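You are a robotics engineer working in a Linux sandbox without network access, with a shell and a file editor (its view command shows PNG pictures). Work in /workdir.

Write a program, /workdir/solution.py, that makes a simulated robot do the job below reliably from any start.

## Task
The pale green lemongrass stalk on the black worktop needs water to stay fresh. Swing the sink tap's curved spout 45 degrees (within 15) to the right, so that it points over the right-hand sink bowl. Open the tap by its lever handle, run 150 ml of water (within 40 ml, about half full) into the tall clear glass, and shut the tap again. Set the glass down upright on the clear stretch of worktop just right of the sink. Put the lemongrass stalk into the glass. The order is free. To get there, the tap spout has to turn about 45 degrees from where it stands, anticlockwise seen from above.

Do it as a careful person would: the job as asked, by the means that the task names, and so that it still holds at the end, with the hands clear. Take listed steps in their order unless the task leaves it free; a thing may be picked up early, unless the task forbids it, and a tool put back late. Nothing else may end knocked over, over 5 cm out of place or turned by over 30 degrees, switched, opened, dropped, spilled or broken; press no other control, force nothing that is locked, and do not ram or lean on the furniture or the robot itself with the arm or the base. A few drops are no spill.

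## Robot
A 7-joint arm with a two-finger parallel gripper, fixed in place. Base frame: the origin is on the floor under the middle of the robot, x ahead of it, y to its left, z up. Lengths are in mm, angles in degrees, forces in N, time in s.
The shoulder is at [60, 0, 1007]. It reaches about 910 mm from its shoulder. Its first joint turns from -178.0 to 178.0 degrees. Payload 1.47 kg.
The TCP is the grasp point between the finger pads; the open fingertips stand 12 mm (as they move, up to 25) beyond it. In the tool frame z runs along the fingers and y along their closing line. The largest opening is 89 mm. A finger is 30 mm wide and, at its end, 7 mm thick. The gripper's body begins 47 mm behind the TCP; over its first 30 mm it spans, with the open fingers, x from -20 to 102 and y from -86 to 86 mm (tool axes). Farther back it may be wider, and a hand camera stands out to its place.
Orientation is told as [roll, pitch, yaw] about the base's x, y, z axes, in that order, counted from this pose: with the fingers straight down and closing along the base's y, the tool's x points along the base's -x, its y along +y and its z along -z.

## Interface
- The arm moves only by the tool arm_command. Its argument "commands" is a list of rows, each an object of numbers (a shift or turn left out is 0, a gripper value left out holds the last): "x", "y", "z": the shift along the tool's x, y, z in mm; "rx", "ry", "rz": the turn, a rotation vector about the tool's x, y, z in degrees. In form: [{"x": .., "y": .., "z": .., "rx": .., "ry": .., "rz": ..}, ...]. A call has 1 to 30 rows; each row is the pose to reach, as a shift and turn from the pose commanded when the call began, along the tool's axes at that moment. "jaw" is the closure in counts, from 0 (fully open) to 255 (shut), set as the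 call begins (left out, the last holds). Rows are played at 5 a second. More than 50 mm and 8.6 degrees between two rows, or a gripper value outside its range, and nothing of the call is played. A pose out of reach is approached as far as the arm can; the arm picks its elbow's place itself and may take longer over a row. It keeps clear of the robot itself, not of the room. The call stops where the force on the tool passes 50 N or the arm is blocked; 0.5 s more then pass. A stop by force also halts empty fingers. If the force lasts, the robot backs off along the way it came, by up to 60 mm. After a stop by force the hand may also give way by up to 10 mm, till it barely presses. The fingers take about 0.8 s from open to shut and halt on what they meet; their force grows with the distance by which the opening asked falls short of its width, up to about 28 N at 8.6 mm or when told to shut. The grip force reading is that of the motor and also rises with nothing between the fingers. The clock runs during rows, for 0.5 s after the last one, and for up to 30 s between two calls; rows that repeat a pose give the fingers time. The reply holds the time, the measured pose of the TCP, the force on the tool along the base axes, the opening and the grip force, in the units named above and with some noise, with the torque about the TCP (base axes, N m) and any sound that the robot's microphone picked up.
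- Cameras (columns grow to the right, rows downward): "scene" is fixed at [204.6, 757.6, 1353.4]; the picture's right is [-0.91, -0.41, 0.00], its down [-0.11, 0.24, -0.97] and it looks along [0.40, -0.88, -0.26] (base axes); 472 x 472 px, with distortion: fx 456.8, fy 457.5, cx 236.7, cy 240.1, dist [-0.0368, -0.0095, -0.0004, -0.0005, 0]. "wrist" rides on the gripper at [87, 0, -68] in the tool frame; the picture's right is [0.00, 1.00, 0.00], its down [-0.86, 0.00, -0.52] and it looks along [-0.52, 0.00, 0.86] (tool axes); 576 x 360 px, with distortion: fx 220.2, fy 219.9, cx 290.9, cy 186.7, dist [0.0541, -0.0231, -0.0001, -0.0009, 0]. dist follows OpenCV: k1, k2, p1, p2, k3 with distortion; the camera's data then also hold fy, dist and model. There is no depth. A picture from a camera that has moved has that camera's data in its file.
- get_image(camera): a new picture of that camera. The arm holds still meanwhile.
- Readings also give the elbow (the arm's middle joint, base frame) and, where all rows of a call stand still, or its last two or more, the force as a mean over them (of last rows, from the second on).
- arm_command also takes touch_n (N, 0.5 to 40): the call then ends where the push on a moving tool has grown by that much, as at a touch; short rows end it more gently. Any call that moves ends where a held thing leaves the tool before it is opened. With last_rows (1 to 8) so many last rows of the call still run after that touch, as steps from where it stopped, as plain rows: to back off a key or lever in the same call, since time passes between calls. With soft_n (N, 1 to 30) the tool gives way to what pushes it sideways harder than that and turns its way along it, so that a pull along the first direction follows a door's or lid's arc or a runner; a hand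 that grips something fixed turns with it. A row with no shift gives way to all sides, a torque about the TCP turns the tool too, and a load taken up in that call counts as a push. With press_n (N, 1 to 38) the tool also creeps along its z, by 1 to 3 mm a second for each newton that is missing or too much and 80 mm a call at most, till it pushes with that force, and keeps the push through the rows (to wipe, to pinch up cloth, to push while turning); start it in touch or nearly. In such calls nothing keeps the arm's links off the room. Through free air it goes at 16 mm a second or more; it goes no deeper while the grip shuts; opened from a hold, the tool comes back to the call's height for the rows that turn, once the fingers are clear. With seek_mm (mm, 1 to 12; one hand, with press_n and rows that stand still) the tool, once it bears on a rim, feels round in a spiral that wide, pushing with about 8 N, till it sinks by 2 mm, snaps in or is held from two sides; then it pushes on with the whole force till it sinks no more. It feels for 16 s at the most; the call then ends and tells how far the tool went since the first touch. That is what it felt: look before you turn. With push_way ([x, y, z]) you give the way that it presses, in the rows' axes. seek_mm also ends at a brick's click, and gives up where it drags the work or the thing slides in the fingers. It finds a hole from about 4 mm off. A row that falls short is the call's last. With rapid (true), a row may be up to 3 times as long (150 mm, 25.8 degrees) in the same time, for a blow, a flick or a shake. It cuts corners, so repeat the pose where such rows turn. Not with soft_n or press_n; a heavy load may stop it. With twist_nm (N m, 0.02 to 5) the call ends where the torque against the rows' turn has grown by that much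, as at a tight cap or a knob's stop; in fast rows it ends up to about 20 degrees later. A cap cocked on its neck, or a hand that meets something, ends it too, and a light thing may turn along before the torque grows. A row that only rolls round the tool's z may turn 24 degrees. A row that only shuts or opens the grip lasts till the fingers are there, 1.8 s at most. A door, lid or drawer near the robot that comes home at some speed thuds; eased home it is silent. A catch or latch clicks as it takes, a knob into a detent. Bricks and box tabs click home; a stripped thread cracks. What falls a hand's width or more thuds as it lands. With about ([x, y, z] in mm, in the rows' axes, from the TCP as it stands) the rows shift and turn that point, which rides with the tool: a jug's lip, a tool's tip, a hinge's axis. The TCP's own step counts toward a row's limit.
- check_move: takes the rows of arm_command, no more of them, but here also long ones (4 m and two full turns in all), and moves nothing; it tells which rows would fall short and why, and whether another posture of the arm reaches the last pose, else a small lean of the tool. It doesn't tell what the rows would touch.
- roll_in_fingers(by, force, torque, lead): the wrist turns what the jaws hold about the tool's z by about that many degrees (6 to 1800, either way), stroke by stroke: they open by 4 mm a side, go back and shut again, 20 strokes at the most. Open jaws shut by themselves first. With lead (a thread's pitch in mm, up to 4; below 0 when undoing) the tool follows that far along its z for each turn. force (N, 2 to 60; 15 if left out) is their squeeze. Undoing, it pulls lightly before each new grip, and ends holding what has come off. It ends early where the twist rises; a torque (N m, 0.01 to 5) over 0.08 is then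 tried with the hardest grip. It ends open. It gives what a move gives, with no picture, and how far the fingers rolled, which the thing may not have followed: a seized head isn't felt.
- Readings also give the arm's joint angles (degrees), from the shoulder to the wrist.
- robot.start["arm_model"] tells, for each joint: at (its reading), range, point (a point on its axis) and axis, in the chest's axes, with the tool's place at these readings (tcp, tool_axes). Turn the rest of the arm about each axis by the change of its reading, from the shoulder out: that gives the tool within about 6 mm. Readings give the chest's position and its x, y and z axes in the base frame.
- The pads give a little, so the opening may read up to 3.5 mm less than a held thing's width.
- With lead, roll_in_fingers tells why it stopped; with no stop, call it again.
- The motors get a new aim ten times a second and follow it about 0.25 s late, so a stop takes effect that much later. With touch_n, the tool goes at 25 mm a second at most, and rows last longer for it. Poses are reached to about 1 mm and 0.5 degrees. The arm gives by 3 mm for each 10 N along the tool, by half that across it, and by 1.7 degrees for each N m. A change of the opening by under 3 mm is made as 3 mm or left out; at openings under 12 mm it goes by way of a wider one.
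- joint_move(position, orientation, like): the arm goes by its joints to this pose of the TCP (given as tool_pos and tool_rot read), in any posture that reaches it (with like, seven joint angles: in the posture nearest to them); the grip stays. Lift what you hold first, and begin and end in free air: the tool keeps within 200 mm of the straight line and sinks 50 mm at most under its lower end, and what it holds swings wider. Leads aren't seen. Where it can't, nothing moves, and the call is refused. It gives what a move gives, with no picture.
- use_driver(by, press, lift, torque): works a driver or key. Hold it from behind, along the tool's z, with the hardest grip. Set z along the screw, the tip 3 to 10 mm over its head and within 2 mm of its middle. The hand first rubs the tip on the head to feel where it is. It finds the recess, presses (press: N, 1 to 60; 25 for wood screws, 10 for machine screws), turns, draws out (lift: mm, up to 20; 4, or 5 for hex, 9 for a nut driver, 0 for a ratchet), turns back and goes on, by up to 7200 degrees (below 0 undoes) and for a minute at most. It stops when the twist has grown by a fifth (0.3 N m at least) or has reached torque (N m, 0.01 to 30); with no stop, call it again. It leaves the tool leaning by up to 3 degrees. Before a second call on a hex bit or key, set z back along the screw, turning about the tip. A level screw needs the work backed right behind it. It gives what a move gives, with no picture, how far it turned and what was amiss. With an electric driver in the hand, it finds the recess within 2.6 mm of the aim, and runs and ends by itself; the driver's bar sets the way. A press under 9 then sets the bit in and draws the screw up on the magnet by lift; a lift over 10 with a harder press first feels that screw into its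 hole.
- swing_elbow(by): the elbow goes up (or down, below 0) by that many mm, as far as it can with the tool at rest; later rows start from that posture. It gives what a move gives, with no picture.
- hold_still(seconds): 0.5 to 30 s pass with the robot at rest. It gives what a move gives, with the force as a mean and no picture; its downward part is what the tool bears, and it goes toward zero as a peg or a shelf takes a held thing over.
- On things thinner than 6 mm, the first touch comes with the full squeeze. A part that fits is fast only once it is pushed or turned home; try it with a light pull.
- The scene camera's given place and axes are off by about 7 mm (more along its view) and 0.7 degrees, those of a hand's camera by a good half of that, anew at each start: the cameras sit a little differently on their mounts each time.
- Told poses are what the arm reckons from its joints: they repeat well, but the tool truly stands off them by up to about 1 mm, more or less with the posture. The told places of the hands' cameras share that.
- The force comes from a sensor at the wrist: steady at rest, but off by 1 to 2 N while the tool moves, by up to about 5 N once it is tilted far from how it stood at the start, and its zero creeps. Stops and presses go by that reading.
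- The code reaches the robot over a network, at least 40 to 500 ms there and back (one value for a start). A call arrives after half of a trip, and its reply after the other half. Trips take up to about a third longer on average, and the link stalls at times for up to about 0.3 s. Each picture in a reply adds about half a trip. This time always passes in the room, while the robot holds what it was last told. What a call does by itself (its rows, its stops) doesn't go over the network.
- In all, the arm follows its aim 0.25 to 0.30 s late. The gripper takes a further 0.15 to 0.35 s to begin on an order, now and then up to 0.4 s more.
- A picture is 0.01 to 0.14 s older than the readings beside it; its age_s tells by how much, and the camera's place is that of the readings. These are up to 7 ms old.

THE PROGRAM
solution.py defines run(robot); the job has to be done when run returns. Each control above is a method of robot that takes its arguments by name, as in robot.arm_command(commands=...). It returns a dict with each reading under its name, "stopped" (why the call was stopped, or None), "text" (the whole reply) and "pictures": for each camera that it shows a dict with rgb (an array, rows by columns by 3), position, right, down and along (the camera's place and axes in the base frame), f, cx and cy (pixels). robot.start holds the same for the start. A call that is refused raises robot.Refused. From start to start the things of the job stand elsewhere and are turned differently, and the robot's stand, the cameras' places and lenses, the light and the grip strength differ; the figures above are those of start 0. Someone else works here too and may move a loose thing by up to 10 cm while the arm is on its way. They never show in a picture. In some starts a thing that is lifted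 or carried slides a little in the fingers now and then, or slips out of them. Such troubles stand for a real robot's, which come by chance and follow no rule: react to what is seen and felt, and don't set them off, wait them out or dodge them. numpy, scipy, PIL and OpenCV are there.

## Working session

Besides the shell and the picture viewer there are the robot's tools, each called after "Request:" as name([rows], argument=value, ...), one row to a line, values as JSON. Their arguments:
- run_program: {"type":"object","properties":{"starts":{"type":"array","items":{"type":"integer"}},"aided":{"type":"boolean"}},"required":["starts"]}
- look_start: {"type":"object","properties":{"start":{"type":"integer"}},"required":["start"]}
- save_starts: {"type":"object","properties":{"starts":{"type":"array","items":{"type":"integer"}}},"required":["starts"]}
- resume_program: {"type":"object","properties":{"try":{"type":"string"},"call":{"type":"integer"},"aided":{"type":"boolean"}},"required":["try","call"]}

Start 0 reads:
t: 0.0
tool_pos: [371.1, -124.7, 1255.0]
tool_rot: [0.0, 0.0, 0.1]
contact_force: [0.0, 0.0, 0.0]
ft_torque: [0.0, 0.0, 0.0]
gripper_width: 88.7
grasp_force: 0.0
joint angles: [-40.8, -16.6, 13.5, 84.2, 4.1, 111.9, 153.6]
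elbow: [42.0, 31.9, 1302.1]
chest position: [-0.1, 0.0, 1006.8]
chest axes: [[1.0, 0.0, 0.0], [0.0, 1.0, 0.0], [0.0, 0.0, 1.0]]
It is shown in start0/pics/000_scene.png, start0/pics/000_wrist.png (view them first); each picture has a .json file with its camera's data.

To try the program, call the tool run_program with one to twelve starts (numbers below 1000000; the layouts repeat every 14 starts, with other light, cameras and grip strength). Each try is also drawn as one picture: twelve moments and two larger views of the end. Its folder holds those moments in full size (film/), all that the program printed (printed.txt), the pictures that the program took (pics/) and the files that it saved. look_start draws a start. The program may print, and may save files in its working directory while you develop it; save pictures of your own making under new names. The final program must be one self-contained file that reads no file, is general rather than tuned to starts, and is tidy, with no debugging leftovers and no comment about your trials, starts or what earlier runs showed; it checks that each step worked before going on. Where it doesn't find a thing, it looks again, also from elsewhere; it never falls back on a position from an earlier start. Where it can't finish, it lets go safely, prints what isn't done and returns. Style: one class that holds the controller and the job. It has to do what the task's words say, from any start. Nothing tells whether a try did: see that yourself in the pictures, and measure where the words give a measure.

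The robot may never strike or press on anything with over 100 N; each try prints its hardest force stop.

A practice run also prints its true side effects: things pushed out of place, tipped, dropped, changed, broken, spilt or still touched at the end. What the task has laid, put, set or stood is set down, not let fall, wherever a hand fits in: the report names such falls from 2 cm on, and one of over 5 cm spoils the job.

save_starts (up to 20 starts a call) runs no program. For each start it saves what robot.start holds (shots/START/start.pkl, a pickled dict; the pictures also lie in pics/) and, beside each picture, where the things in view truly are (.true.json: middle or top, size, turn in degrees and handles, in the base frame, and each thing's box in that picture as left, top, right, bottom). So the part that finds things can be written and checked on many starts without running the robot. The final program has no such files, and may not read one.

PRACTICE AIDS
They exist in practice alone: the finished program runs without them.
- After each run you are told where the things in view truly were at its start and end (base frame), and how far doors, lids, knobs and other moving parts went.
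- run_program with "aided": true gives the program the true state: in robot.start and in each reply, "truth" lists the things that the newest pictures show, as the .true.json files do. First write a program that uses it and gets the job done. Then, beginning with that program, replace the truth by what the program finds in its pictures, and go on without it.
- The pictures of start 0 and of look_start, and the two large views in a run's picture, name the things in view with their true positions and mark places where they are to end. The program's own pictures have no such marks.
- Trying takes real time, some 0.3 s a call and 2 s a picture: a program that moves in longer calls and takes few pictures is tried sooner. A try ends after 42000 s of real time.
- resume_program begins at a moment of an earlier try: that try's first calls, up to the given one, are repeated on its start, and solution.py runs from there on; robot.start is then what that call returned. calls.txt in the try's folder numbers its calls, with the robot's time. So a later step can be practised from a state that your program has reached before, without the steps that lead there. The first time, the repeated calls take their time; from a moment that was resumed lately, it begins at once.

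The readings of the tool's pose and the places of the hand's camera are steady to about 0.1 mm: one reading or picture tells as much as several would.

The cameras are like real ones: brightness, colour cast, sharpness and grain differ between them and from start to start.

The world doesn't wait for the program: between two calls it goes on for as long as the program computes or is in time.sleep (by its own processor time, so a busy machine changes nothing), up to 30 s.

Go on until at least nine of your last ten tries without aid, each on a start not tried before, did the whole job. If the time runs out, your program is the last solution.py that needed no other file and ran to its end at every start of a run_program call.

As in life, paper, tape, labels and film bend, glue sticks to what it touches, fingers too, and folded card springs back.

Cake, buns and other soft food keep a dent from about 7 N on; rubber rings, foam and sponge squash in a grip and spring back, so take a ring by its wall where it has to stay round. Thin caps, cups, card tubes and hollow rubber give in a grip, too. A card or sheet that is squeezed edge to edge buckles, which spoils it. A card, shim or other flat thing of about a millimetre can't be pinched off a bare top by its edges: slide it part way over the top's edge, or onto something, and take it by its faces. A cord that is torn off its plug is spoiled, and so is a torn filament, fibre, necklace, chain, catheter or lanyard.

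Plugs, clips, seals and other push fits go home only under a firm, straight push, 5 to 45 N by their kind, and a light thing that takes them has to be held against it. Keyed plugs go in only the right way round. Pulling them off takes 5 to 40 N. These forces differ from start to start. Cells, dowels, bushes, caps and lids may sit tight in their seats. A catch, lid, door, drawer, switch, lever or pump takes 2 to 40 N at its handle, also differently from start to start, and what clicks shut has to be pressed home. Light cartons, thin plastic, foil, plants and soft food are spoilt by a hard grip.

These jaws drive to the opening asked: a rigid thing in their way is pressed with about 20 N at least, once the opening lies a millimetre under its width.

```bash
cd /workdir; ls -laR . | head -50; cat start0/pics/*.json; nproc; free -g; python3 -c "import cv2, scipy, numpy, sys; print(cv2.__version__, scipy.__version__, numpy.__version__, sys.version)"; pip list 2>/dev/null
```

```text
.:
total 16
drwxr-xr-x  4 agent agent 4096 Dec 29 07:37 .
drwxr-xr-x 22 root  root  4096 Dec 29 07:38 ..
drwxr-xr-x  2 agent agent 4096 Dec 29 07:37 pics
drwxr-xr-x  3 agent agent 4096 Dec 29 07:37 start0

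./pics:
total 8
drwxr-xr-x 2 agent agent 4096 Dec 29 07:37 .
drwxr-xr-x 4 agent agent 4096 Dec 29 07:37 ..

./start0:
total 12
drwxr-xr-x 3 agent agent 4096 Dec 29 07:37 .
drwxr-xr-x 4 agent agent 4096 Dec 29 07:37 ..
drwxr-xr-x 2 agent agent 4096 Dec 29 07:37 pics

./start0/pics:
total 644
drwxr-xr-x 2 agent agent   4096 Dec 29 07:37 .
drwxr-xr-x 3 agent agent   4096 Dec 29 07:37 ..
-rw-r--r-- 1 agent agent    278 Jan  1  1970 000_scene.json
-rw-r--r-- 1 agent agent 324328 Jan  1  1970 000_scene.png
-rw-r--r-- 1 agent agent    272 Jan  1  1970 000_wrist.json
-rw-r--r-- 1 agent agent 314954 Jan  1  1970 000_wrist.png
{"position": [204.6, 757.6, 1353.4], "right": [-0.9112, -0.4119, 0.0], "down": [-0.1073, 0.2375, -0.9654], "along": [0.3977, -0.8797, -0.2606], "f": 456.8, "cx": 236.7, "cy": 240.1, "fy": 457.5, "dist": [-0.0368, -0.0095, -0.0004, -0.0005, 0], "model": "radial", "age_s": 0.024}{"position": [284.0, -125.2, 1323.0], "right": [-0.0006, 1.0, 0.0009], "down": [0.8557, -0.0, 0.5175], "along": [0.5175, 0.0011, -0.8557], "f": 220.2, "cx": 290.9, "cy": 186.7, "fy": 219.9, "dist": [0.0541, -0.0231, -0.0001, -0.0009, 0], "model": "radial", "age_s": 0.044}2
               total        used        free      shared  buff/cache   available
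Mem:               3           0           3           0           0           3
Swap:              0           0           0
4.12.0 1.16.1 2.3.5 3.13.15 (main, Aug  5 2026, 12:25:43) [GCC 15.3.0]
```

View /workdir/start0/pics/000_scene.png

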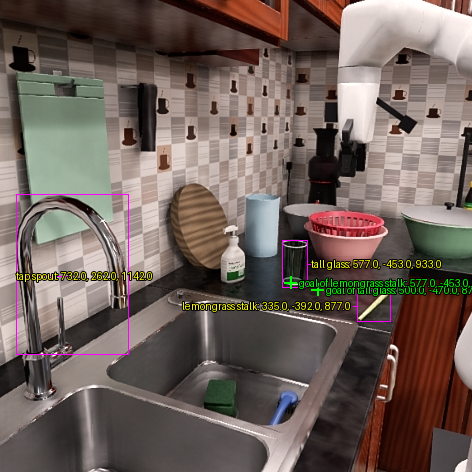

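View /workdir/start0/pics/000_wrist.png

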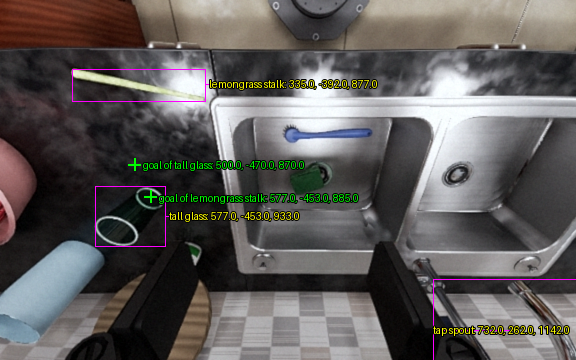

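Request:
save_starts(starts=[0,1,2,3,4,5,6,7,8,9,10,11,12,13])

```text
shots/0: start.pkl, pics/000_scene.true.json, pics/000_wrist.true.json
shots/1: start.pkl, pics/000_scene.true.json, pics/000_wrist.true.json
shots/2: start.pkl, pics/000_scene.true.json, pics/000_wrist.true.json
shots/3: start.pkl, pics/000_scene.true.json, pics/000_wrist.true.json
shots/4: start.pkl, pics/000_scene.true.json, pics/000_wrist.true.json
shots/5: start.pkl, pics/000_scene.true.json, pics/000_wrist.true.json
shots/6: start.pkl, pics/000_scene.true.json, pics/000_wrist.true.json
shots/7: start.pkl, pics/000_scene.true.json, pics/000_wrist.true.json
shots/8: start.pkl, pics/000_scene.true.json, pics/000_wrist.true.json
shots/9: start.pkl, pics/000_scene.true.json, pics/000_wrist.true.json
shots/10: start.pkl, pics/000_scene.true.json, pics/000_wrist.true.json
shots/11: start.pkl, pics/000_scene.true.json, pics/000_wrist.true.json
shots/12: start.pkl, pics/000_scene.true.json, pics/000_wrist.true.json
shots/13: start.pkl, pics/000_scene.true.json, pics/000_wrist.true.json
```

Request:
look_start(start=1)

```text
t: 0.0
tool_pos: [262.8, -183.7, 1294.3]
tool_rot: [0.1, 0.0, 0.0]
contact_force: [0.0, 0.0, 0.0]
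ft_torque: [0.0, 0.0, 0.0]
gripper_width: 88.9
grasp_force: 0.0
joint angles: [-34.2, -21.3, -4.7, 80.4, -1.9, 120.8, 140.4]
elbow: [10.1, 29.0, 1298.9]
chest position: [0.0, 0.0, 1006.9]
chest axes: [[1.0, -0.0002, 0.0], [0.0002, 1.0, 0.0], [0.0, 0.0, 1.0]]
pictures: runs/002_start1/pics/000_scene.png, runs/002_start1/pics/000_wrist.png
```

```bash
cd /workdir; for i in 0 1 2 3 4 5 6 7 8 9 10 11 12 13; do echo "== $i"; cat shots/$i/pics/000_scene.true.json; echo; cat shots/$i/pics/000_wrist.true.json; echo; done | cut -c1-1500; python3 -c "
import pickle
d=pickle.load(open('shots/0/start.pkl','rb'))
for k,v in d.items():
    if k!='pictures': print(k,':',v)
    else:
        for c,p in v.items(): print(c,{a:(b if a!='rgb' else b.shape) for a,b in p.items()})
"
```

```text
== 0
{"time_s": 0.0, "things": [{"name": "tap spout", "centre": [732.0, 262.0, 1142.0], "handles": [[620.0, 262.0, 1106.0]], "moves": "turns", "axis": [0.0, 0.0, 1.0], "pivot": [810.0, 262.0, 962.0], "now": 0.0, "shut_open": [0.0, 60.0], "box": [16, 194, 128, 354]}, {"name": "tall glass", "centre": [577.0, -453.0, 933.0], "size": [72.0, 72.0, 125.0], "yaw": 16.0, "tilt": 0, "foot_top_z": [870.0, 995.0], "box": [282, 240, 307, 287]}, {"name": "worktop beside the sink", "top": [500.0, -470.0, 870.0], "size": [300.0, 360.0], "yaw": -90.0}, {"name": "lemongrass stalk", "centre": [335.0, -392.0, 877.0], "size": [220.0, 13.0, 13.0], "yaw": 79.0, "tilt": 0, "foot_top_z": [870.0, 883.0], "box": [357, 290, 390, 321]}]}
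{"time_s": 0.0, "things": [{"name": "tap spout", "centre": [732.0, 262.0, 1142.0], "handles": [[620.0, 262.0, 1106.0]], "moves": "turns", "axis": [0.0, 0.0, 1.0], "pivot": [810.0, 262.0, 962.0], "now": 0.0, "shut_open": [0.0, 60.0], "box": [433, 279, 591, 383]}, {"name": "tall glass", "centre": [577.0, -453.0, 933.0], "size": [72.0, 72.0, 125.0], "yaw": 16.0, "tilt": 0, "foot_top_z": [870.0, 995.0], "box": [95, 186, 165, 246]}, {"name": "worktop beside the sink", "top": [500.0, -470.0, 870.0], "size": [300.0, 360.0], "yaw": -90.0}, {"name": "lemongrass stalk", "centre": [335.0, -392.0, 877.0], "size": [220.0, 13.0, 13.0], "yaw": 79.0, "tilt": 0, "foot_top_z": [870.0, 883.0], "box": [72, 69, 205, 101]}]}
== 1
{"time_s": 0.0, "things": [{"name": "tap spout", "centre": [732.0, 212.0, 1142.0], "handles": [[620.0, 212.0, 1106.0]], "moves": "turns", "axis": [0.0, 0.0, 1.0], "pivot": [810.0, 212.0, 962.0], "now": 0.0, "shut_open": [0.0, 60.0], "box": [159, 159, 201, 227]}, {"name": "tall glass", "centre": [529.0, -558.0, 933.0], "size": [72.0, 72.0, 125.0], "yaw": -143.0, "tilt": 0, "foot_top_z": [870.0, 995.0], "box": [351, 267, 386, 328]}, {"name": "worktop beside the sink", "top": [500.0, -520.0, 870.0], "size": [300.0, 360.0], "yaw": -90.0}, {"name": "lemongrass stalk", "centre": [355.0, -410.0, 877.0], "size": [220.0, 13.0, 13.0], "yaw": 98.0, "tilt": 0, "foot_top_z": [870.0, 883.0], "box": [231, 320, 324, 348]}]}
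{"time_s": 0.0, "things": [{"name": "tap spout", "centre": [732.0, 212.0, 1142.0], "handles": [[620.0, 212.0, 1106.0]], "moves": "turns", "axis": [0.0, 0.0, 1.0], "pivot": [810.0, 212.0, 962.0], "now": 0.0, "shut_open": [0.0, 60.0], "box": [471, 292, 524, 361]}, {"name": "tall glass", "centre": [529.0, -558.0, 933.0], "size": [72.0, 72.0, 125.0], "yaw": -143.0, "tilt": 0, "foot_top_z": [870.0, 995.0], "box": [102, 194, 162, 247]}, {"name": "worktop beside the sink", "top": [500.0, -520.0, 870.0], "size": [300.0, 360.0], "yaw": -90.0}, {"name": "lemongrass stalk", "centre": [355.0, -410.0, 877.0], "size": [220.0, 13.0, 13.0], "yaw": 98.0, "tilt": 0, "foot_top_z": [870.0, 883.0], "box": [142, 134, 239, 151]}]}
== 2
{"time_s": 0.0, "things": [{"name": "tap spout", "centre": [782.0, 212.0, 1142.0], "handles": [[670.0, 212.0, 1106.0]], "moves": "turns", "axis": [0.0, 0.0, 1.0], "pivot": [860.0, 212.0, 962.0], "now": 0.0, "shut_open": [0.0, 60.0], "box": [209, 102, 273, 186]}, {"name": "tall glass", "centre": [598.0, -375.0, 933.0], "size": [72.0, 72.0, 125.0], "yaw": 33.0, "tilt": 0, "foot_top_z": [870.0, 995.0], "box": [273, 270, 309, 336]}, {"name": "worktop beside the sink", "top": [550.0, -520.0, 870.0], "size": [300.0, 360.0], "yaw": -90.0}, {"name": "lemongrass stalk", "centre": [393.0, -469.0, 877.0], "size": [220.0, 13.0, 13.0], "yaw": 66.0, "tilt": 0, "foot_top_z": [870.0, 883.0], "box": [211, 344, 220, 439]}]}
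{"time_s": 0.0, "things": [{"name": "tap spout", "centre": [782.0, 212.0, 1142.0], "handles": [[670.0, 212.0, 1106.0]], "moves": "turns", "axis": [0.0, 0.0, 1.0], "pivot": [860.0, 212.0, 962.0], "now": 0.0, "shut_open": [0.0, 60.0], "box": [453, 307, 496, 349]}, {"name": "tall glass", "centre": [598.0, -375.0, 933.0], "size": [72.0, 72.0, 125.0], "yaw": 33.0, "tilt": 0, "foot_top_z": [870.0, 995.0], "box": [95, 193, 169, 259]}, {"name": "worktop beside the sink", "top": [550.0, -520.0, 870.0], "size": [300.0, 360.0], "yaw": -90.0}, {"name": "lemongrass stalk", "centre": [393.0, -469.0, 877.0], "size": [220.0, 13.0, 13.0], "yaw": 66.0, "tilt": 0, "foot_top_z": [870.0, 883.0], "box": [-17, 80, 130, 137]}]}
== 3
{"time_s": 0.0, "things": [{"name": "tap spout", "centre": [732.0, 212.0, 1142.0], "handles": [[620.0, 212.0, 1106.0]], "moves": "turns", "axis": [0.0, 0.0, 1.0], "pivot": [810.0, 212.0, 962.0], "now": 0.0, "shut_open": [0.0, 60.0], "box": [30, 244, 194, 435]}, {"name": "tall glass", "centre": [650.0, -381.0, 933.0], "size": [72.0, 72.0, 125.0], "yaw": 54.0, "tilt": 0, "foot_top_z": [870.0, 995.0], "box": [124, 239, 150, 290]}, {"name": "worktop beside the sink", "top": [500.0, -520.0, 870.0], "size": [300.0, 360.0], "yaw": -90.0}, {"name": "lemongrass stalk", "centre": [447.0, -543.0, 877.0], "size": [220.0, 13.0, 13.0], "yaw": 107.0, "tilt": 0, "foot_top_z": [870.0, 883.0], "box": [181, 241, 216, 265]}]}
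{"time_s": 0.0, "things": [{"name": "tap spout", "centre": [732.0, 212.0, 1142.0], "handles": [[620.0, 212.0, 1106.0]], "moves": "turns", "axis": [0.0, 0.0, 1.0], "pivot": [810.0, 212.0, 962.0], "now": 0.0, "shut_open": [0.0, 60.0], "box": [374, 293, 417, 383]}, {"name": "tall glass", "centre": [650.0, -381.0, 933.0], "size": [72.0, 72.0, 125.0], "yaw": 54.0, "tilt": 0, "foot_top_z": [870.0, 995.0], "box": [117, 221, 173, 278]}, {"name": "worktop beside the sink", "top": [500.0, -520.0, 870.0], "size": [300.0, 360.0], "yaw": -90.0}, {"name": "lemongrass stalk", "centre": [447.0, -543.0, 877.0], "size": [220.0, 13.0, 13.0], "yaw": 107.0, "tilt": 0, "foot_top_z": [870.0, 883.0], "box": [17, 147, 104, 177]}]}
== 4
{"time_s": 0.0, "things": [{"name": "tap spout", "centre": [732.0, 312.0, 1142.0], "handles": [[620.0, 312.0, 1106.0]], "moves": "turns", "axis": [0.0, 0.0, 1.0], "pivot": [810.0, 312.0, 962.0], "now": 0.0, "shut_open": [0.0, 60.0], "box": [278, 101, 346, 187]}, {"name": "tall glass", "centre": [620.0, -521.0, 933.0], "size": [72.0, 72.0, 125.0], "yaw": 12.0, "tilt": 0, "foot_top_z": [870.0, 995.0], "box": [297, 325, 344, 404]}, {"name": "worktop beside the sink", "top": [500.0, -420.0, 870.0], "size": [300.0, 360.0], "yaw": -90.0}, {"name": "lemongrass stalk", "centre": [359.0, -322.0, 877.0], "size": [220.0, 13.0, 13.0], "yaw": -128.0, "tilt": 0, "foot_top_z": [870.0, 883.0], "box": [137, 294, 215, 348]}]}
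{"time_s": 0.0, "things": [{"name": "tap spout", "centre": [732.0, 312.0, 1142.0], "handles": [[620.0, 312.0, 1106.0]], "moves": "turns", "axis": [0.0, 0.0, 1.0], "pivot": [810.0, 312.0, 962.0], "now": 0.0, "shut_open": [0.0, 60.0], "box": [306, 310, 334, 382]}, {"name": "tall glass", "centre": [620.0, -521.0, 933.0], "size": [72.0, 72.0, 125.0], "yaw": 12.0, "tilt": 0, "foot_top_z": [870.0, 995.0]}, {"name": "worktop beside the sink", "top": [500.0, -420.0, 870.0], "size": [300.0, 360.0], "yaw": -90.0}, {"name": "lemongrass stalk", "centre": [359.0, -322.0, 877.0], "size": [220.0, 13.0, 13.0], "yaw": -128.0, "tilt": 0, "foot_top_z": [870.0, 883.0], "box": [-22, 133, 38, 168]}]}
== 5
{"time_s": 0.0, "things": [{"name": "tap spout", "centre": [732.0, 212.0, 1142.0], "handles": [[620.0, 212.0, 1106.0]], "moves": "turns", "axis": [0.0, 0.0, 1.0], "pivot": [810.0, 212.0, 962.0], "now": 0.0, "shut_open": [0.0, 60.0], "box": [8, 228, 117, 363]}, {"name": "tall glass", "centre": [352.0, -625.0, 933.0], "size": [72.0, 72.0, 125.0], "yaw": 19.0, "tilt": 0, "foot_top_z": [870.0, 995.0], "box": [367, 221, 395, 270]}, {"name": "worktop beside the sink", "top": [500.0, -520.0, 870.0], "size": [300.0, 360.0], "yaw": -90.0}, {"name": "lemongrass stalk", "centre": [518.0, -537.0, 877.0], "size": [220.0, 13.0, 13.0], "yaw": -169.0, "tilt": 0, "foot_top_z": [870.0, 883.0], "box": [275, 258, 351, 270]}]}
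{"time_s": 0.0, "things": [{"name": "tap spout", "centre": [732.0, 212.0, 1142.0], "handles": [[620.0, 212.0, 1106.0]], "moves": "turns", "axis": [0.0, 0.0, 1.0], "pivot": [810.0, 212.0, 962.0], "now": 0.0, "shut_open": [0.0, 60.0], "box": [460, 275, 600, 326]}, {"name": "tall glass", "centre": [352.0, -625.0, 933.0], "size": [72.0, 72.0, 125.0], "yaw": 19.0, "tilt": 0, "foot_top_z": [870.0, 995.0], "box": [-20, 37, 37, 94]}, {"name": "worktop beside the sink", "top": [500.0, -520.0, 870.0], "size": [300.0, 360.0], "yaw": -90.0}, {"name": "lemongrass stalk", "centre": [518.0, -537.0, 877.0], "size": [220.0, 13.0, 13.0], "yaw": -169.0, "tilt": 0, "foot_top_z": [870.0, 883.0], "box": [69, 100, 147, 206]}]}
== 6
{"time_s": 0.0, "things": [{"name": "tap spout", "centre": [732.0, 312.0, 1142.0], "handles": [[620.0, 312.0, 1106.0]], "moves": "turns", "axis": [0.0, 0.0, 1.0], "pivot": [810.0, 312.0, 962.0], "now": 0.0, "shut_open": [0.0, 60.0], "box": [18, 212, 114, 366]}, {"name": "tall glass", "centre": [651.0, -507.0, 933.0], "size": [72.0, 72.0, 125.0], "yaw": 40.0, "tilt": 0, "foot_top_z": [870.0, 995.0], "box": [272, 268, 295, 308]}, {"name": "worktop beside the sink", "top": [500.0, -420.0, 870.0], "size": [300.0, 360.0], "yaw": -90.0}, {"name": "lemongrass stalk", "centre": [440.0, -446.0, 877.0], "size": [220.0, 13.0, 13.0], "yaw": 155.0, "tilt": 0, "foot_top_z": [870.0, 883.0], "box": [313, 308, 374, 330]}]}
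{"time_s": 0.0, "things": [{"name": "tap spout", "centre": [732.0, 312.0, 1142.0], "handles": [[620.0, 312.0, 1106.0]], "moves": "turns", "axis": [0.0, 0.0, 1.0], "pivot": [810.0, 312.0, 962.0], "now": 0.0, "shut_open": [0.0, 60.0], "box": [474, 293, 599, 379]}, {"name": "tall glass", "centre": [651.0, -507.0, 933.0], "size": [72.0, 72.0, 125.0], "yaw": 40.0, "tilt": 0, "foot_top_z": [870.0, 995.0], "box": [125, 223, 182, 281]}, {"name": "worktop beside the sink", "top": [500.0, -420.0, 870.0], "size": [300.0, 360.0], "yaw": -90.0}, {"name": "lemongrass stalk", "centre": [440.0, -446.0, 877.0], "size": [220.0, 13.0, 13.0], "yaw": 155.0, "tilt": 0, "foot_top_z": [870.0, 883.0], "box": [159, 109, 182, 198]}]}
== 7
{"time_s": 0.0, "things": [{"name": "tap spout", "centre": [782.0, 262.0, 1142.0], "handles": [[670.0, 262.0, 1106.0]], "moves": "turns", "axis": [0.0, 0.0, 1.0], "pivot": [860.0, 262.0, 962.0], "now": 0.0, "shut_open": [0.0, 60.0], "box": [202, 111, 265, 201]}, {"name": "tall glass", "centre": [619.0, -337.0, 933.0], "size": [72.0, 72.0, 125.0], "yaw": 129.0, "tilt": 0, "foot_top_z": [870.0, 995.0], "box": [331, 267, 372, 341]}, {"name": "worktop beside the sink", "top": [550.0, -470.0, 870.0], "size": [300.0, 360.0], "yaw": -90.0}, {"name": "lemongrass stalk", "centre": [413.0, -445.0, 877.0], "size": [220.0, 13.0, 13.0], "yaw": 8.0, "tilt": 0, "foot_top_z": [870.0, 883.0], "box": [252, 368, 348, 438]}]}
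{"time_s": 0.0, "things": [{"name": "tap spout", "centre": [782.0, 262.0, 1142.0], "handles": [[670.0, 262.0, 1106.0]], "moves": "turns", "axis": [0.0, 0.0, 1.0], "pivot": [860.0, 262.0, 962.0], "now": 0.0, "shut_open": [0.0, 60.0], "box": [342, 292, 394, 383]}, {"name": "tall glass", "centre": [619.0, -337.0, 933.0], "size": [72.0, 72.0, 125.0], "yaw": 129.0, "tilt": 0, "foot_top_z": [870.0, 995.0], "box": [87, 209, 148, 262]}, {"name": "worktop beside the sink", "top": [550.0, -470.0, 870.0], "size": [300.0, 360.0], "yaw": -90.0}, {"name": "lemongrass stalk", "centre": [413.0, -445.0, 877.0], "size": [220.0, 13.0, 13.0], "yaw": 8.0, "tilt": 0, "foot_top_z": [870.0, 883.0], "box": [14, 98, 86, 189]}]}
== 8
{"time_s": 0.0, "things": [{"name": "tap spout", "centre": [682.0, 262.0, 1142.0], "handles": [[570.0, 262.0, 1106.0]], "moves": "turns", "axis": [0.0, 0.0, 1.0], "pivot": [760.0, 262.0, 962.0], "now": 0.0, "shut_open": [0.0, 60.0], "box": [168, 132, 218, 207]}, {"name": "tall glass", "centre": [450.0, -417.0, 933.0], "size": [72.0, 72.0, 125.0], "yaw": -153.0, "tilt": 0, "foot_top_z": [870.0, 995.0], "box": [305, 276, 340, 341]}, {"name": "worktop beside the sink", "top": [450.0, -470.0, 870.0], "size": [300.0, 360.0], "yaw": -90.0}, {"name": "lemongrass stalk", "centre": [441.0, -588.0, 877.0], "size": [220.0, 13.0, 13.0], "yaw": -175.0, "tilt": 0, "foot_top_z": [870.0, 883.0], "box": [365, 340, 412, 405]}, {"name": "soap dispenser pump", "centre": [703.0, -401.0, 1028.0], "handles": [[700.0, -410.0, 1035.0]], "moves": "slides", "axis": [0.0, 0.0, -1.0], "now": -0.0, "shut_open": [0.0, 13.0], "box": [365, 230, 384, 246]}]}
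{"time_s": 0.0, "things": [{"name": "tap spout", "centre": [682.0, 262.0, 1142.0], "handles": [[570.0, 262.0, 1106.0]], "moves": "turns", "axis": [0.0, 0.0, 1.0], "pivot": [760.0, 262.0, 962.0], "now": 0.0, "shut_open": [0.0, 60.0], "box": [516, 285, 599, 381]}, {"name": "tall glass", "centre": [450.0, -417.0, 933.0], "size": [72.0, 72.0, 125.0], "yaw": -153.0, "tilt": 0, "foot_top_z": [870.0, 995.0], "box": [179, 139, 240, 204]}, {"name": "worktop beside the sink", "top": [450.0, -470.0, 870.0], "size": [300.0, 360.0], "yaw": -90.0}, {"name": "lemongrass stalk", "centre": [441.0, -588.0, 877.0], "size": [220.0, 13.0, 13.0], "yaw": -175.0, "tilt": 0, "foot_top_z": [870.0, 883.0], "box": [101, 88, 161, 198]}, {"name": "soap dispenser pump", "centre": [703.0, -401.0, 1028.0], "handles": [[700.0, -410.0, 1035.0]], "moves": "slides", "axis": [0.0, 0.0, -1.0], "now": -0.0, "shut_open": [0.0, 13.0], "box": [220, 292, 247, 311]}]}
== 9
{"time_s": 0.0, "things": [{"name": "tap spout", "centre": [732.0, 212.0, 1142.0], "handles": [[620.0, 212.0, 1106.0]], "moves": "turns", "axis": [0.0, 0.0, 1.0], "pivot": [810.0, 212.0, 962.0], "now": 0.0, "shut_open": [0.0, 60.0], "box": [222, 99, 278, 178]}, {"name": "tall glass", "centre": [471.0, -415.0, 933.0], "size": [72.0, 72.0, 125.0], "yaw": -75.0, "tilt": 0, "foot_top_z": [870.0, 995.0], "box": [297, 254, 333, 321]}, {"name": "worktop beside the sink", "top": [500.0, -520.0, 870.0], "size": [300.0, 360.0], "yaw": -90.0}, {"name": "lemongrass stalk", "centre": [327.0, -580.0, 877.0], "size": [220.0, 13.0, 13.0], "yaw": -97.0, "tilt": 0, "foot_top_z": [870.0, 883.0], "box": [273, 343, 350, 437]}]}
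{"time_s": 0.0, "things": [{"name": "tap spout", "centre": [732.0, 212.0, 1142.0], "handles": [[620.0, 212.0, 1106.0]], "moves": "turns", "axis": [0.0, 0.0, 1.0], "pivot": [810.0, 212.0, 962.0], "now": 0.0, "shut_open": [0.0, 60.0], "box": [496, 316, 552, 382]}, {"name": "tall glass", "centre": [471.0, -415.0, 933.0], "size": [72.0, 72.0, 125.0], "yaw": -75.0, "tilt": 0, "foot_top_z": [870.0, 995.0], "box": [185, 197, 230, 255]}, {"name": "worktop beside the sink", "top": [500.0, -520.0, 870.0], "size": [300.0, 360.0], "yaw": -90.0}, {"name": "lemongrass stalk", "centre": [327.0, -580.0, 877.0], "size": [220.0, 13.0, 13.0], "yaw": -97.0, "tilt": 0, "foot_top_z": [870.0, 883.0], "box": [72, 148, 184, 163]}]}
== 10
{"time_s": 0.0, "things": [{"name": "tap spout", "centre": [732.0, 212.0, 1142.0], "handles": [[620.0, 212.0, 1106.0]], "moves": "turns", "axis": [0.0, 0.0, 1.0], "pivot": [810.0, 212.0, 962.0], "now": 0.0, "shut_open": [0.0, 60.0], "box": [305, 105, 375, 192]}, {"name": "tall glass", "centre": [536.0, -426.0, 933.0], "size": [72.0, 72.0, 125.0], "yaw": -138.0, "tilt": 0, "foot_top_z": [870.0, 995.0], "box": [248, 263, 284, 332]}, {"name": "worktop beside the sink", "top": [500.0, -520.0, 870.0], "size": [300.0, 360.0], "yaw": -90.0}, {"name": "lemongrass stalk", "centre": [363.0, -639.0, 877.0], "size": [220.0, 13.0, 13.0], "yaw": 172.0, "tilt": 0, "foot_top_z": [870.0, 883.0], "box": [96, 371, 141, 385]}]}
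{"time_s": 0.0, "things": [{"name": "tap spout", "centre": [732.0, 212.0, 1142.0], "handles": [[620.0, 212.0, 1106.0]], "moves": "turns", "axis": [0.0, 0.0, 1.0], "pivot": [810.0, 212.0, 962.0], "now": 0.0, "shut_open": [0.0, 60.0], "box": [368, 288, 433, 370]}, {"name": "tall glass", "centre": [536.0, -426.0, 933.0], "size": [72.0, 72.0, 125.0], "yaw": -138.0, "tilt": 0, "foot_top_z": [870.0, 995.0], "box": [64, 183, 137, 239]}, {"name": "worktop beside the sink", "top": [500.0, -520.0, 870.0], "size": [300.0, 360.0], "yaw": -90.0}, {"name": "lemongrass stalk", "centre": [363.0, -639.0, 877.0], "size": [220.0, 13.0, 13.0], "yaw": 172.0, "tilt": 0, "foot_top_z": [870.0, 883.0], "box": [-22, 96, 18, 173]}]}
== 11
{"time_s": 0.0, "things": [{"name": "tap spout", "centre": [732.0, 212.0, 1142.0], "handles": [[620.0, 212.0, 1106.0]], "moves": "turns", "axis": [0.0, 0.0, 1.0], "pivot": [810.0, 212.0, 962.0], "now": 0.0, "shut_open": [0.0, 60.0], "box": [168, 138, 218, 216]}, {"name": "tall glass", "centre": [662.0, -395.0, 933.0], "size": [72.0, 72.0, 125.0], "yaw": -1.0, "tilt": 0, "foot_top_z": [870.0, 995.0], "box": [337, 247, 368, 304]}, {"name": "worktop beside the sink", "top": [500.0, -520.0, 870.0], "size": [300.0, 360.0], "yaw": -90.0}, {"name": "lemongrass stalk", "centre": [425.0, -576.0, 877.0], "size": [220.0, 13.0, 13.0], "yaw": 10.0, "tilt": 0, "foot_top_z": [870.0, 883.0], "box": [359, 338, 394, 406]}]}
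{"time_s": 0.0, "things": [{"name": "tap spout", "centre": [732.0, 212.0, 1142.0], "handles": [[620.0, 212.0, 1106.0]], "moves": "turns", "axis": [0.0, 0.0, 1.0], "pivot": [810.0, 212.0, 962.0], "now": 0.0, "shut_open": [0.0, 60.0], "box": [247, 287, 279, 364]}, {"name": "tall glass", "centre": [662.0, -395.0, 933.0], "size": [72.0, 72.0, 125.0], "yaw": -1.0, "tilt": 0, "foot_top_z": [870.0, 995.0], "box": [-22, 218, 32, 279]}, {"name": "worktop beside the sink", "top": [500.0, -520.0, 870.0], "size": [300.0, 360.0], "yaw": -90.0}, {"name": "lemongrass stalk", "centre": [425.0, -576.0, 877.0], "size": [220.0, 13.0, 13.0], "yaw": 10.0, "tilt": 0, "foot_top_z": [870.0, 883.0]}]}
== 12
{"time_s": 0.0, "things": [{"name": "tap spout", "centre": [682.0, 212.0, 1142.0], "handles": [[570.0, 212.0, 1106.0]], "moves": "turns", "axis": [0.0, 0.0, 1.0], "pivot": [760.0, 212.0, 962.0], "now": 0.0, "shut_open": [0.0, 60.0], "box": [290, 107, 360, 196]}, {"name": "tall glass", "centre": [594.0, -554.0, 933.0], "size": [72.0, 72.0, 125.0], "yaw": -7.0, "tilt": 0, "foot_top_z": [870.0, 995.0], "box": [294, 301, 339, 381]}, {"name": "worktop beside the sink", "top": [450.0, -520.0, 870.0], "size": [300.0, 360.0], "yaw": -90.0}, {"name": "lemongrass stalk", "centre": [402.0, -574.0, 877.0], "size": [220.0, 13.0, 13.0], "yaw": 31.0, "tilt": 0, "foot_top_z": [870.0, 883.0], "box": [217, 350, 258, 363]}]}
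{"time_s": 0.0, "things": [{"name": "tap spout", "centre": [682.0, 212.0, 1142.0], "handles": [[570.0, 212.0, 1106.0]], "moves": "turns", "axis": [0.0, 0.0, 1.0], "pivot": [760.0, 212.0, 962.0], "now": 0.0, "shut_open": [0.0, 60.0], "box": [364, 265, 434, 379]}, {"name": "tall glass", "centre": [594.0, -554.0, 933.0], "size": [72.0, 72.0, 125.0], "yaw": -7.0, "tilt": 0, "foot_top_z": [870.0, 995.0], "box": [35, 194, 106, 245]}, {"name": "worktop beside the sink", "top": [450.0, -520.0, 870.0], "size": [300.0, 360.0], "yaw": -90.0}, {"name": "lemongrass stalk", "centre": [402.0, -574.0, 877.0], "size": [220.0, 13.0, 13.0], "yaw": 31.0, "tilt": 0, "foot_top_z": [870.0, 883.0], "box": [-8, 91, 90, 174]}]}
== 13
{"time_s": 0.0, "things": [{"name": "tap spout", "centre": [732.0, 262.0, 1142.0], "handles": [[620.0, 262.0, 1106.0]], "moves": "turns", "axis": [0.0, 0.0, 1.0], "pivot": [810.0, 262.0, 962.0], "now": 0.0, "shut_open": [0.0, 60.0], "box": [170, 120, 227, 197]}, {"name": "tall glass", "centre": [566.0, -563.0, 933.0], "size": [72.0, 72.0, 125.0], "yaw": 79.0, "tilt": 0, "foot_top_z": [870.0, 995.0], "box": [356, 313, 402, 388]}, {"name": "worktop beside the sink", "top": [500.0, -470.0, 870.0], "size": [300.0, 360.0], "yaw": -90.0}, {"name": "lemongrass stalk", "centre": [478.0, -353.0, 878.0], "size": [220.0, 13.0, 13.0], "yaw": -56.0, "tilt": 1, "foot_top_z": [870.0, 887.0], "box": [218, 323, 317, 350]}]}
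{"time_s": 0.0, "things": [{"name": "tap spout", "centre": [732.0, 262.0, 1142.0], "handles": [[620.0, 262.0, 1106.0]], "moves": "turns", "axis": [0.0, 0.0, 1.0], "pivot": [810.0, 262.0, 962.0], "now": 0.0, "shut_open": [0.0, 60.0], "box": [479, 287, 542, 373]}, {"name": "tall glass", "centre": [566.0, -563.0, 933.0], "size": [72.0, 72.0, 125.0], "yaw": 79.0, "tilt": 0, "foot_top_z": [870.0, 995.0], "box": [75, 203, 141, 258]}, {"name": "worktop beside the sink", "top": [500.0, -470.0, 870.0], "size": [300.0, 360.0], "yaw": -90.0}, {"name": "lemongrass stalk", "centre": [478.0, -353.0, 878.0], "size": [220.0, 13.0, 13.0], "yaw": -56.0, "tilt": 1, "foot_top_z": [870.0, 887.0], "box": [170, 159, 237, 206]}]}
stopped : None
text : t: 0.0
tool_pos: [371.1, -124.7, 1255.0]
tool_rot: [0.0, 0.0, 0.1]
contact_force: [0.0, 0.0, 0.0]
ft_torque: [0.0, 0.0, 0.0]
gripper_width: 88.7
grasp_force: 0.0
joint angles: [-40.8, -16.6, 13.5, 84.2, 4.1, 111.9, 153.6]
elbow: [42.0, 31.9, 1302.1]
chest position: [-0.1, 0.0, 1006.8]
chest axes: [[1.0, 0.0, 0.0], [0.0, 1.0, 0.0], [0.0, 0.0, 1.0]]
t : 0.0
tool_pos : [371.1, -124.7, 1255.0]
tool_rot : [0.0, 0.0, 0.1]
contact_force : [0.0, 0.0, 0.0]
ft_torque : [0.0, 0.0, 0.0]
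gripper_width : 88.7
grasp_force : 0.0
joint angles : [-40.8, -16.6, 13.5, 84.2, 4.1, 111.9, 153.6]
elbow : [42.0, 31.9, 1302.1]
chest position : [-0.1, 0.0, 1006.8]
chest axes : [[1.0, 0.0, 0.0], [0.0, 1.0, 0.0], [0.0, 0.0, 1.0]]
scene {'position': array([ 204.6,  757.6, 1353.4]), 'right': array([-0.9112, -0.4119,  0.    ]), 'down': array([-0.1073,  0.2375, -0.9654]), 'along': array([ 0.3977, -0.8797, -0.2606]), 'f': 456.8, 'cx': 236.7, 'cy': 240.1, 'fy': 457.5, 'dist': array([-0.0368, -0.0095, -0.0004, -0.0005,  0.    ]), 'model': 'radial', 'age_s': 0.024, 'rgb': (472, 472, 3)}
wrist {'position': array([ 284. , -125.2, 1323. ]), 'right': array([-6.e-04,  1.e+00,  9.e-04]), 'down': array([ 0.8557, -0.    ,  0.5175]), 'along': array([ 0.5175,  0.0011, -0.8557]), 'f': 220.2, 'cx': 290.9, 'cy': 186.7, 'fy': 219.9, 'dist': array([ 0.0541, -0.0231, -0.0001, -0.0009,  0.    ]), 'model': 'radial', 'age_s': 0.044, 'rgb': (360, 576, 3)}
arm_model : {'at': [-40.82, -16.64, 13.46, 84.24, 4.15, 111.9, 153.59], 'range': [[-175.0, 175.0], [-116.0, 118.0], [-175.0, 175.0], [-3.0, 181.0], [-175.0, 175.0], [-95.0, 178.0], [-175.0, 175.0]], 'point': [[60.0, 0.0, 0.0], [60.0, 0.0, 0.0], [-3.5, 54.8, 280.7], [41.5, 32.1, 295.4], [302.9, -91.2, 494.9], [302.9, -91.2, 494.9], [371.0, -124.9, 397.9]], 'axis': [[0.0, 0.0, 1.0], [0.6536, 0.7568, 0.0], [-0.2167, 0.1871, 0.9581], [0.4669, 0.8818, -0.0667], [0.8313, -0.4119, 0.3732], [0.4438, 0.8961, 0.0005], [0.0004, 0.0003, -1.0]], 'slides': [False, False, False, False, False, False, False], 'tcp': [371.1, -124.8, 248.1], 'tool_axes': [[-1.0, -0.001, -0.0004], [-0.001, 1.0, 0.0003], [0.0004, 0.0003, -1.0]]}
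```

```bash
cd /workdir; mkdir -p tmp; python3 -c "
import cv2, numpy as np
ims=[cv2.imread(f'shots/{i}/pics/000_scene.png') for i in range(14)]
print([i.shape for i in ims])
ims+= [np.zeros_like(ims[0])]*2
cv2.imwrite('tmp/scenesA.png',np.vstack([np.hstack(ims[r*4:r*4+4]) for r in range(2)]))
cv2.imwrite('tmp/scenesB.png',np.vstack([np.hstack(ims[r*4:r*4+4]) for r in range(2,4)]))
ims=[cv2.imread(f'shots/{i}/pics/000_wrist.png') for i in range(14)]
ims+= [np.zeros_like(ims[0])]*2
cv2.imwrite('tmp/wrists.png',np.vstack([np.hstack(ims[r*3:r*3+3]) for r in range(5)]))
"
```

```text
[(472, 472, 3), (472, 472, 3), (472, 472, 3), (472, 472, 3), (472, 472, 3), (472, 472, 3), (472, 472, 3), (472, 472, 3), (472, 472, 3), (472, 472, 3), (472, 472, 3), (472, 472, 3), (472, 472, 3), (472, 472, 3)]
```

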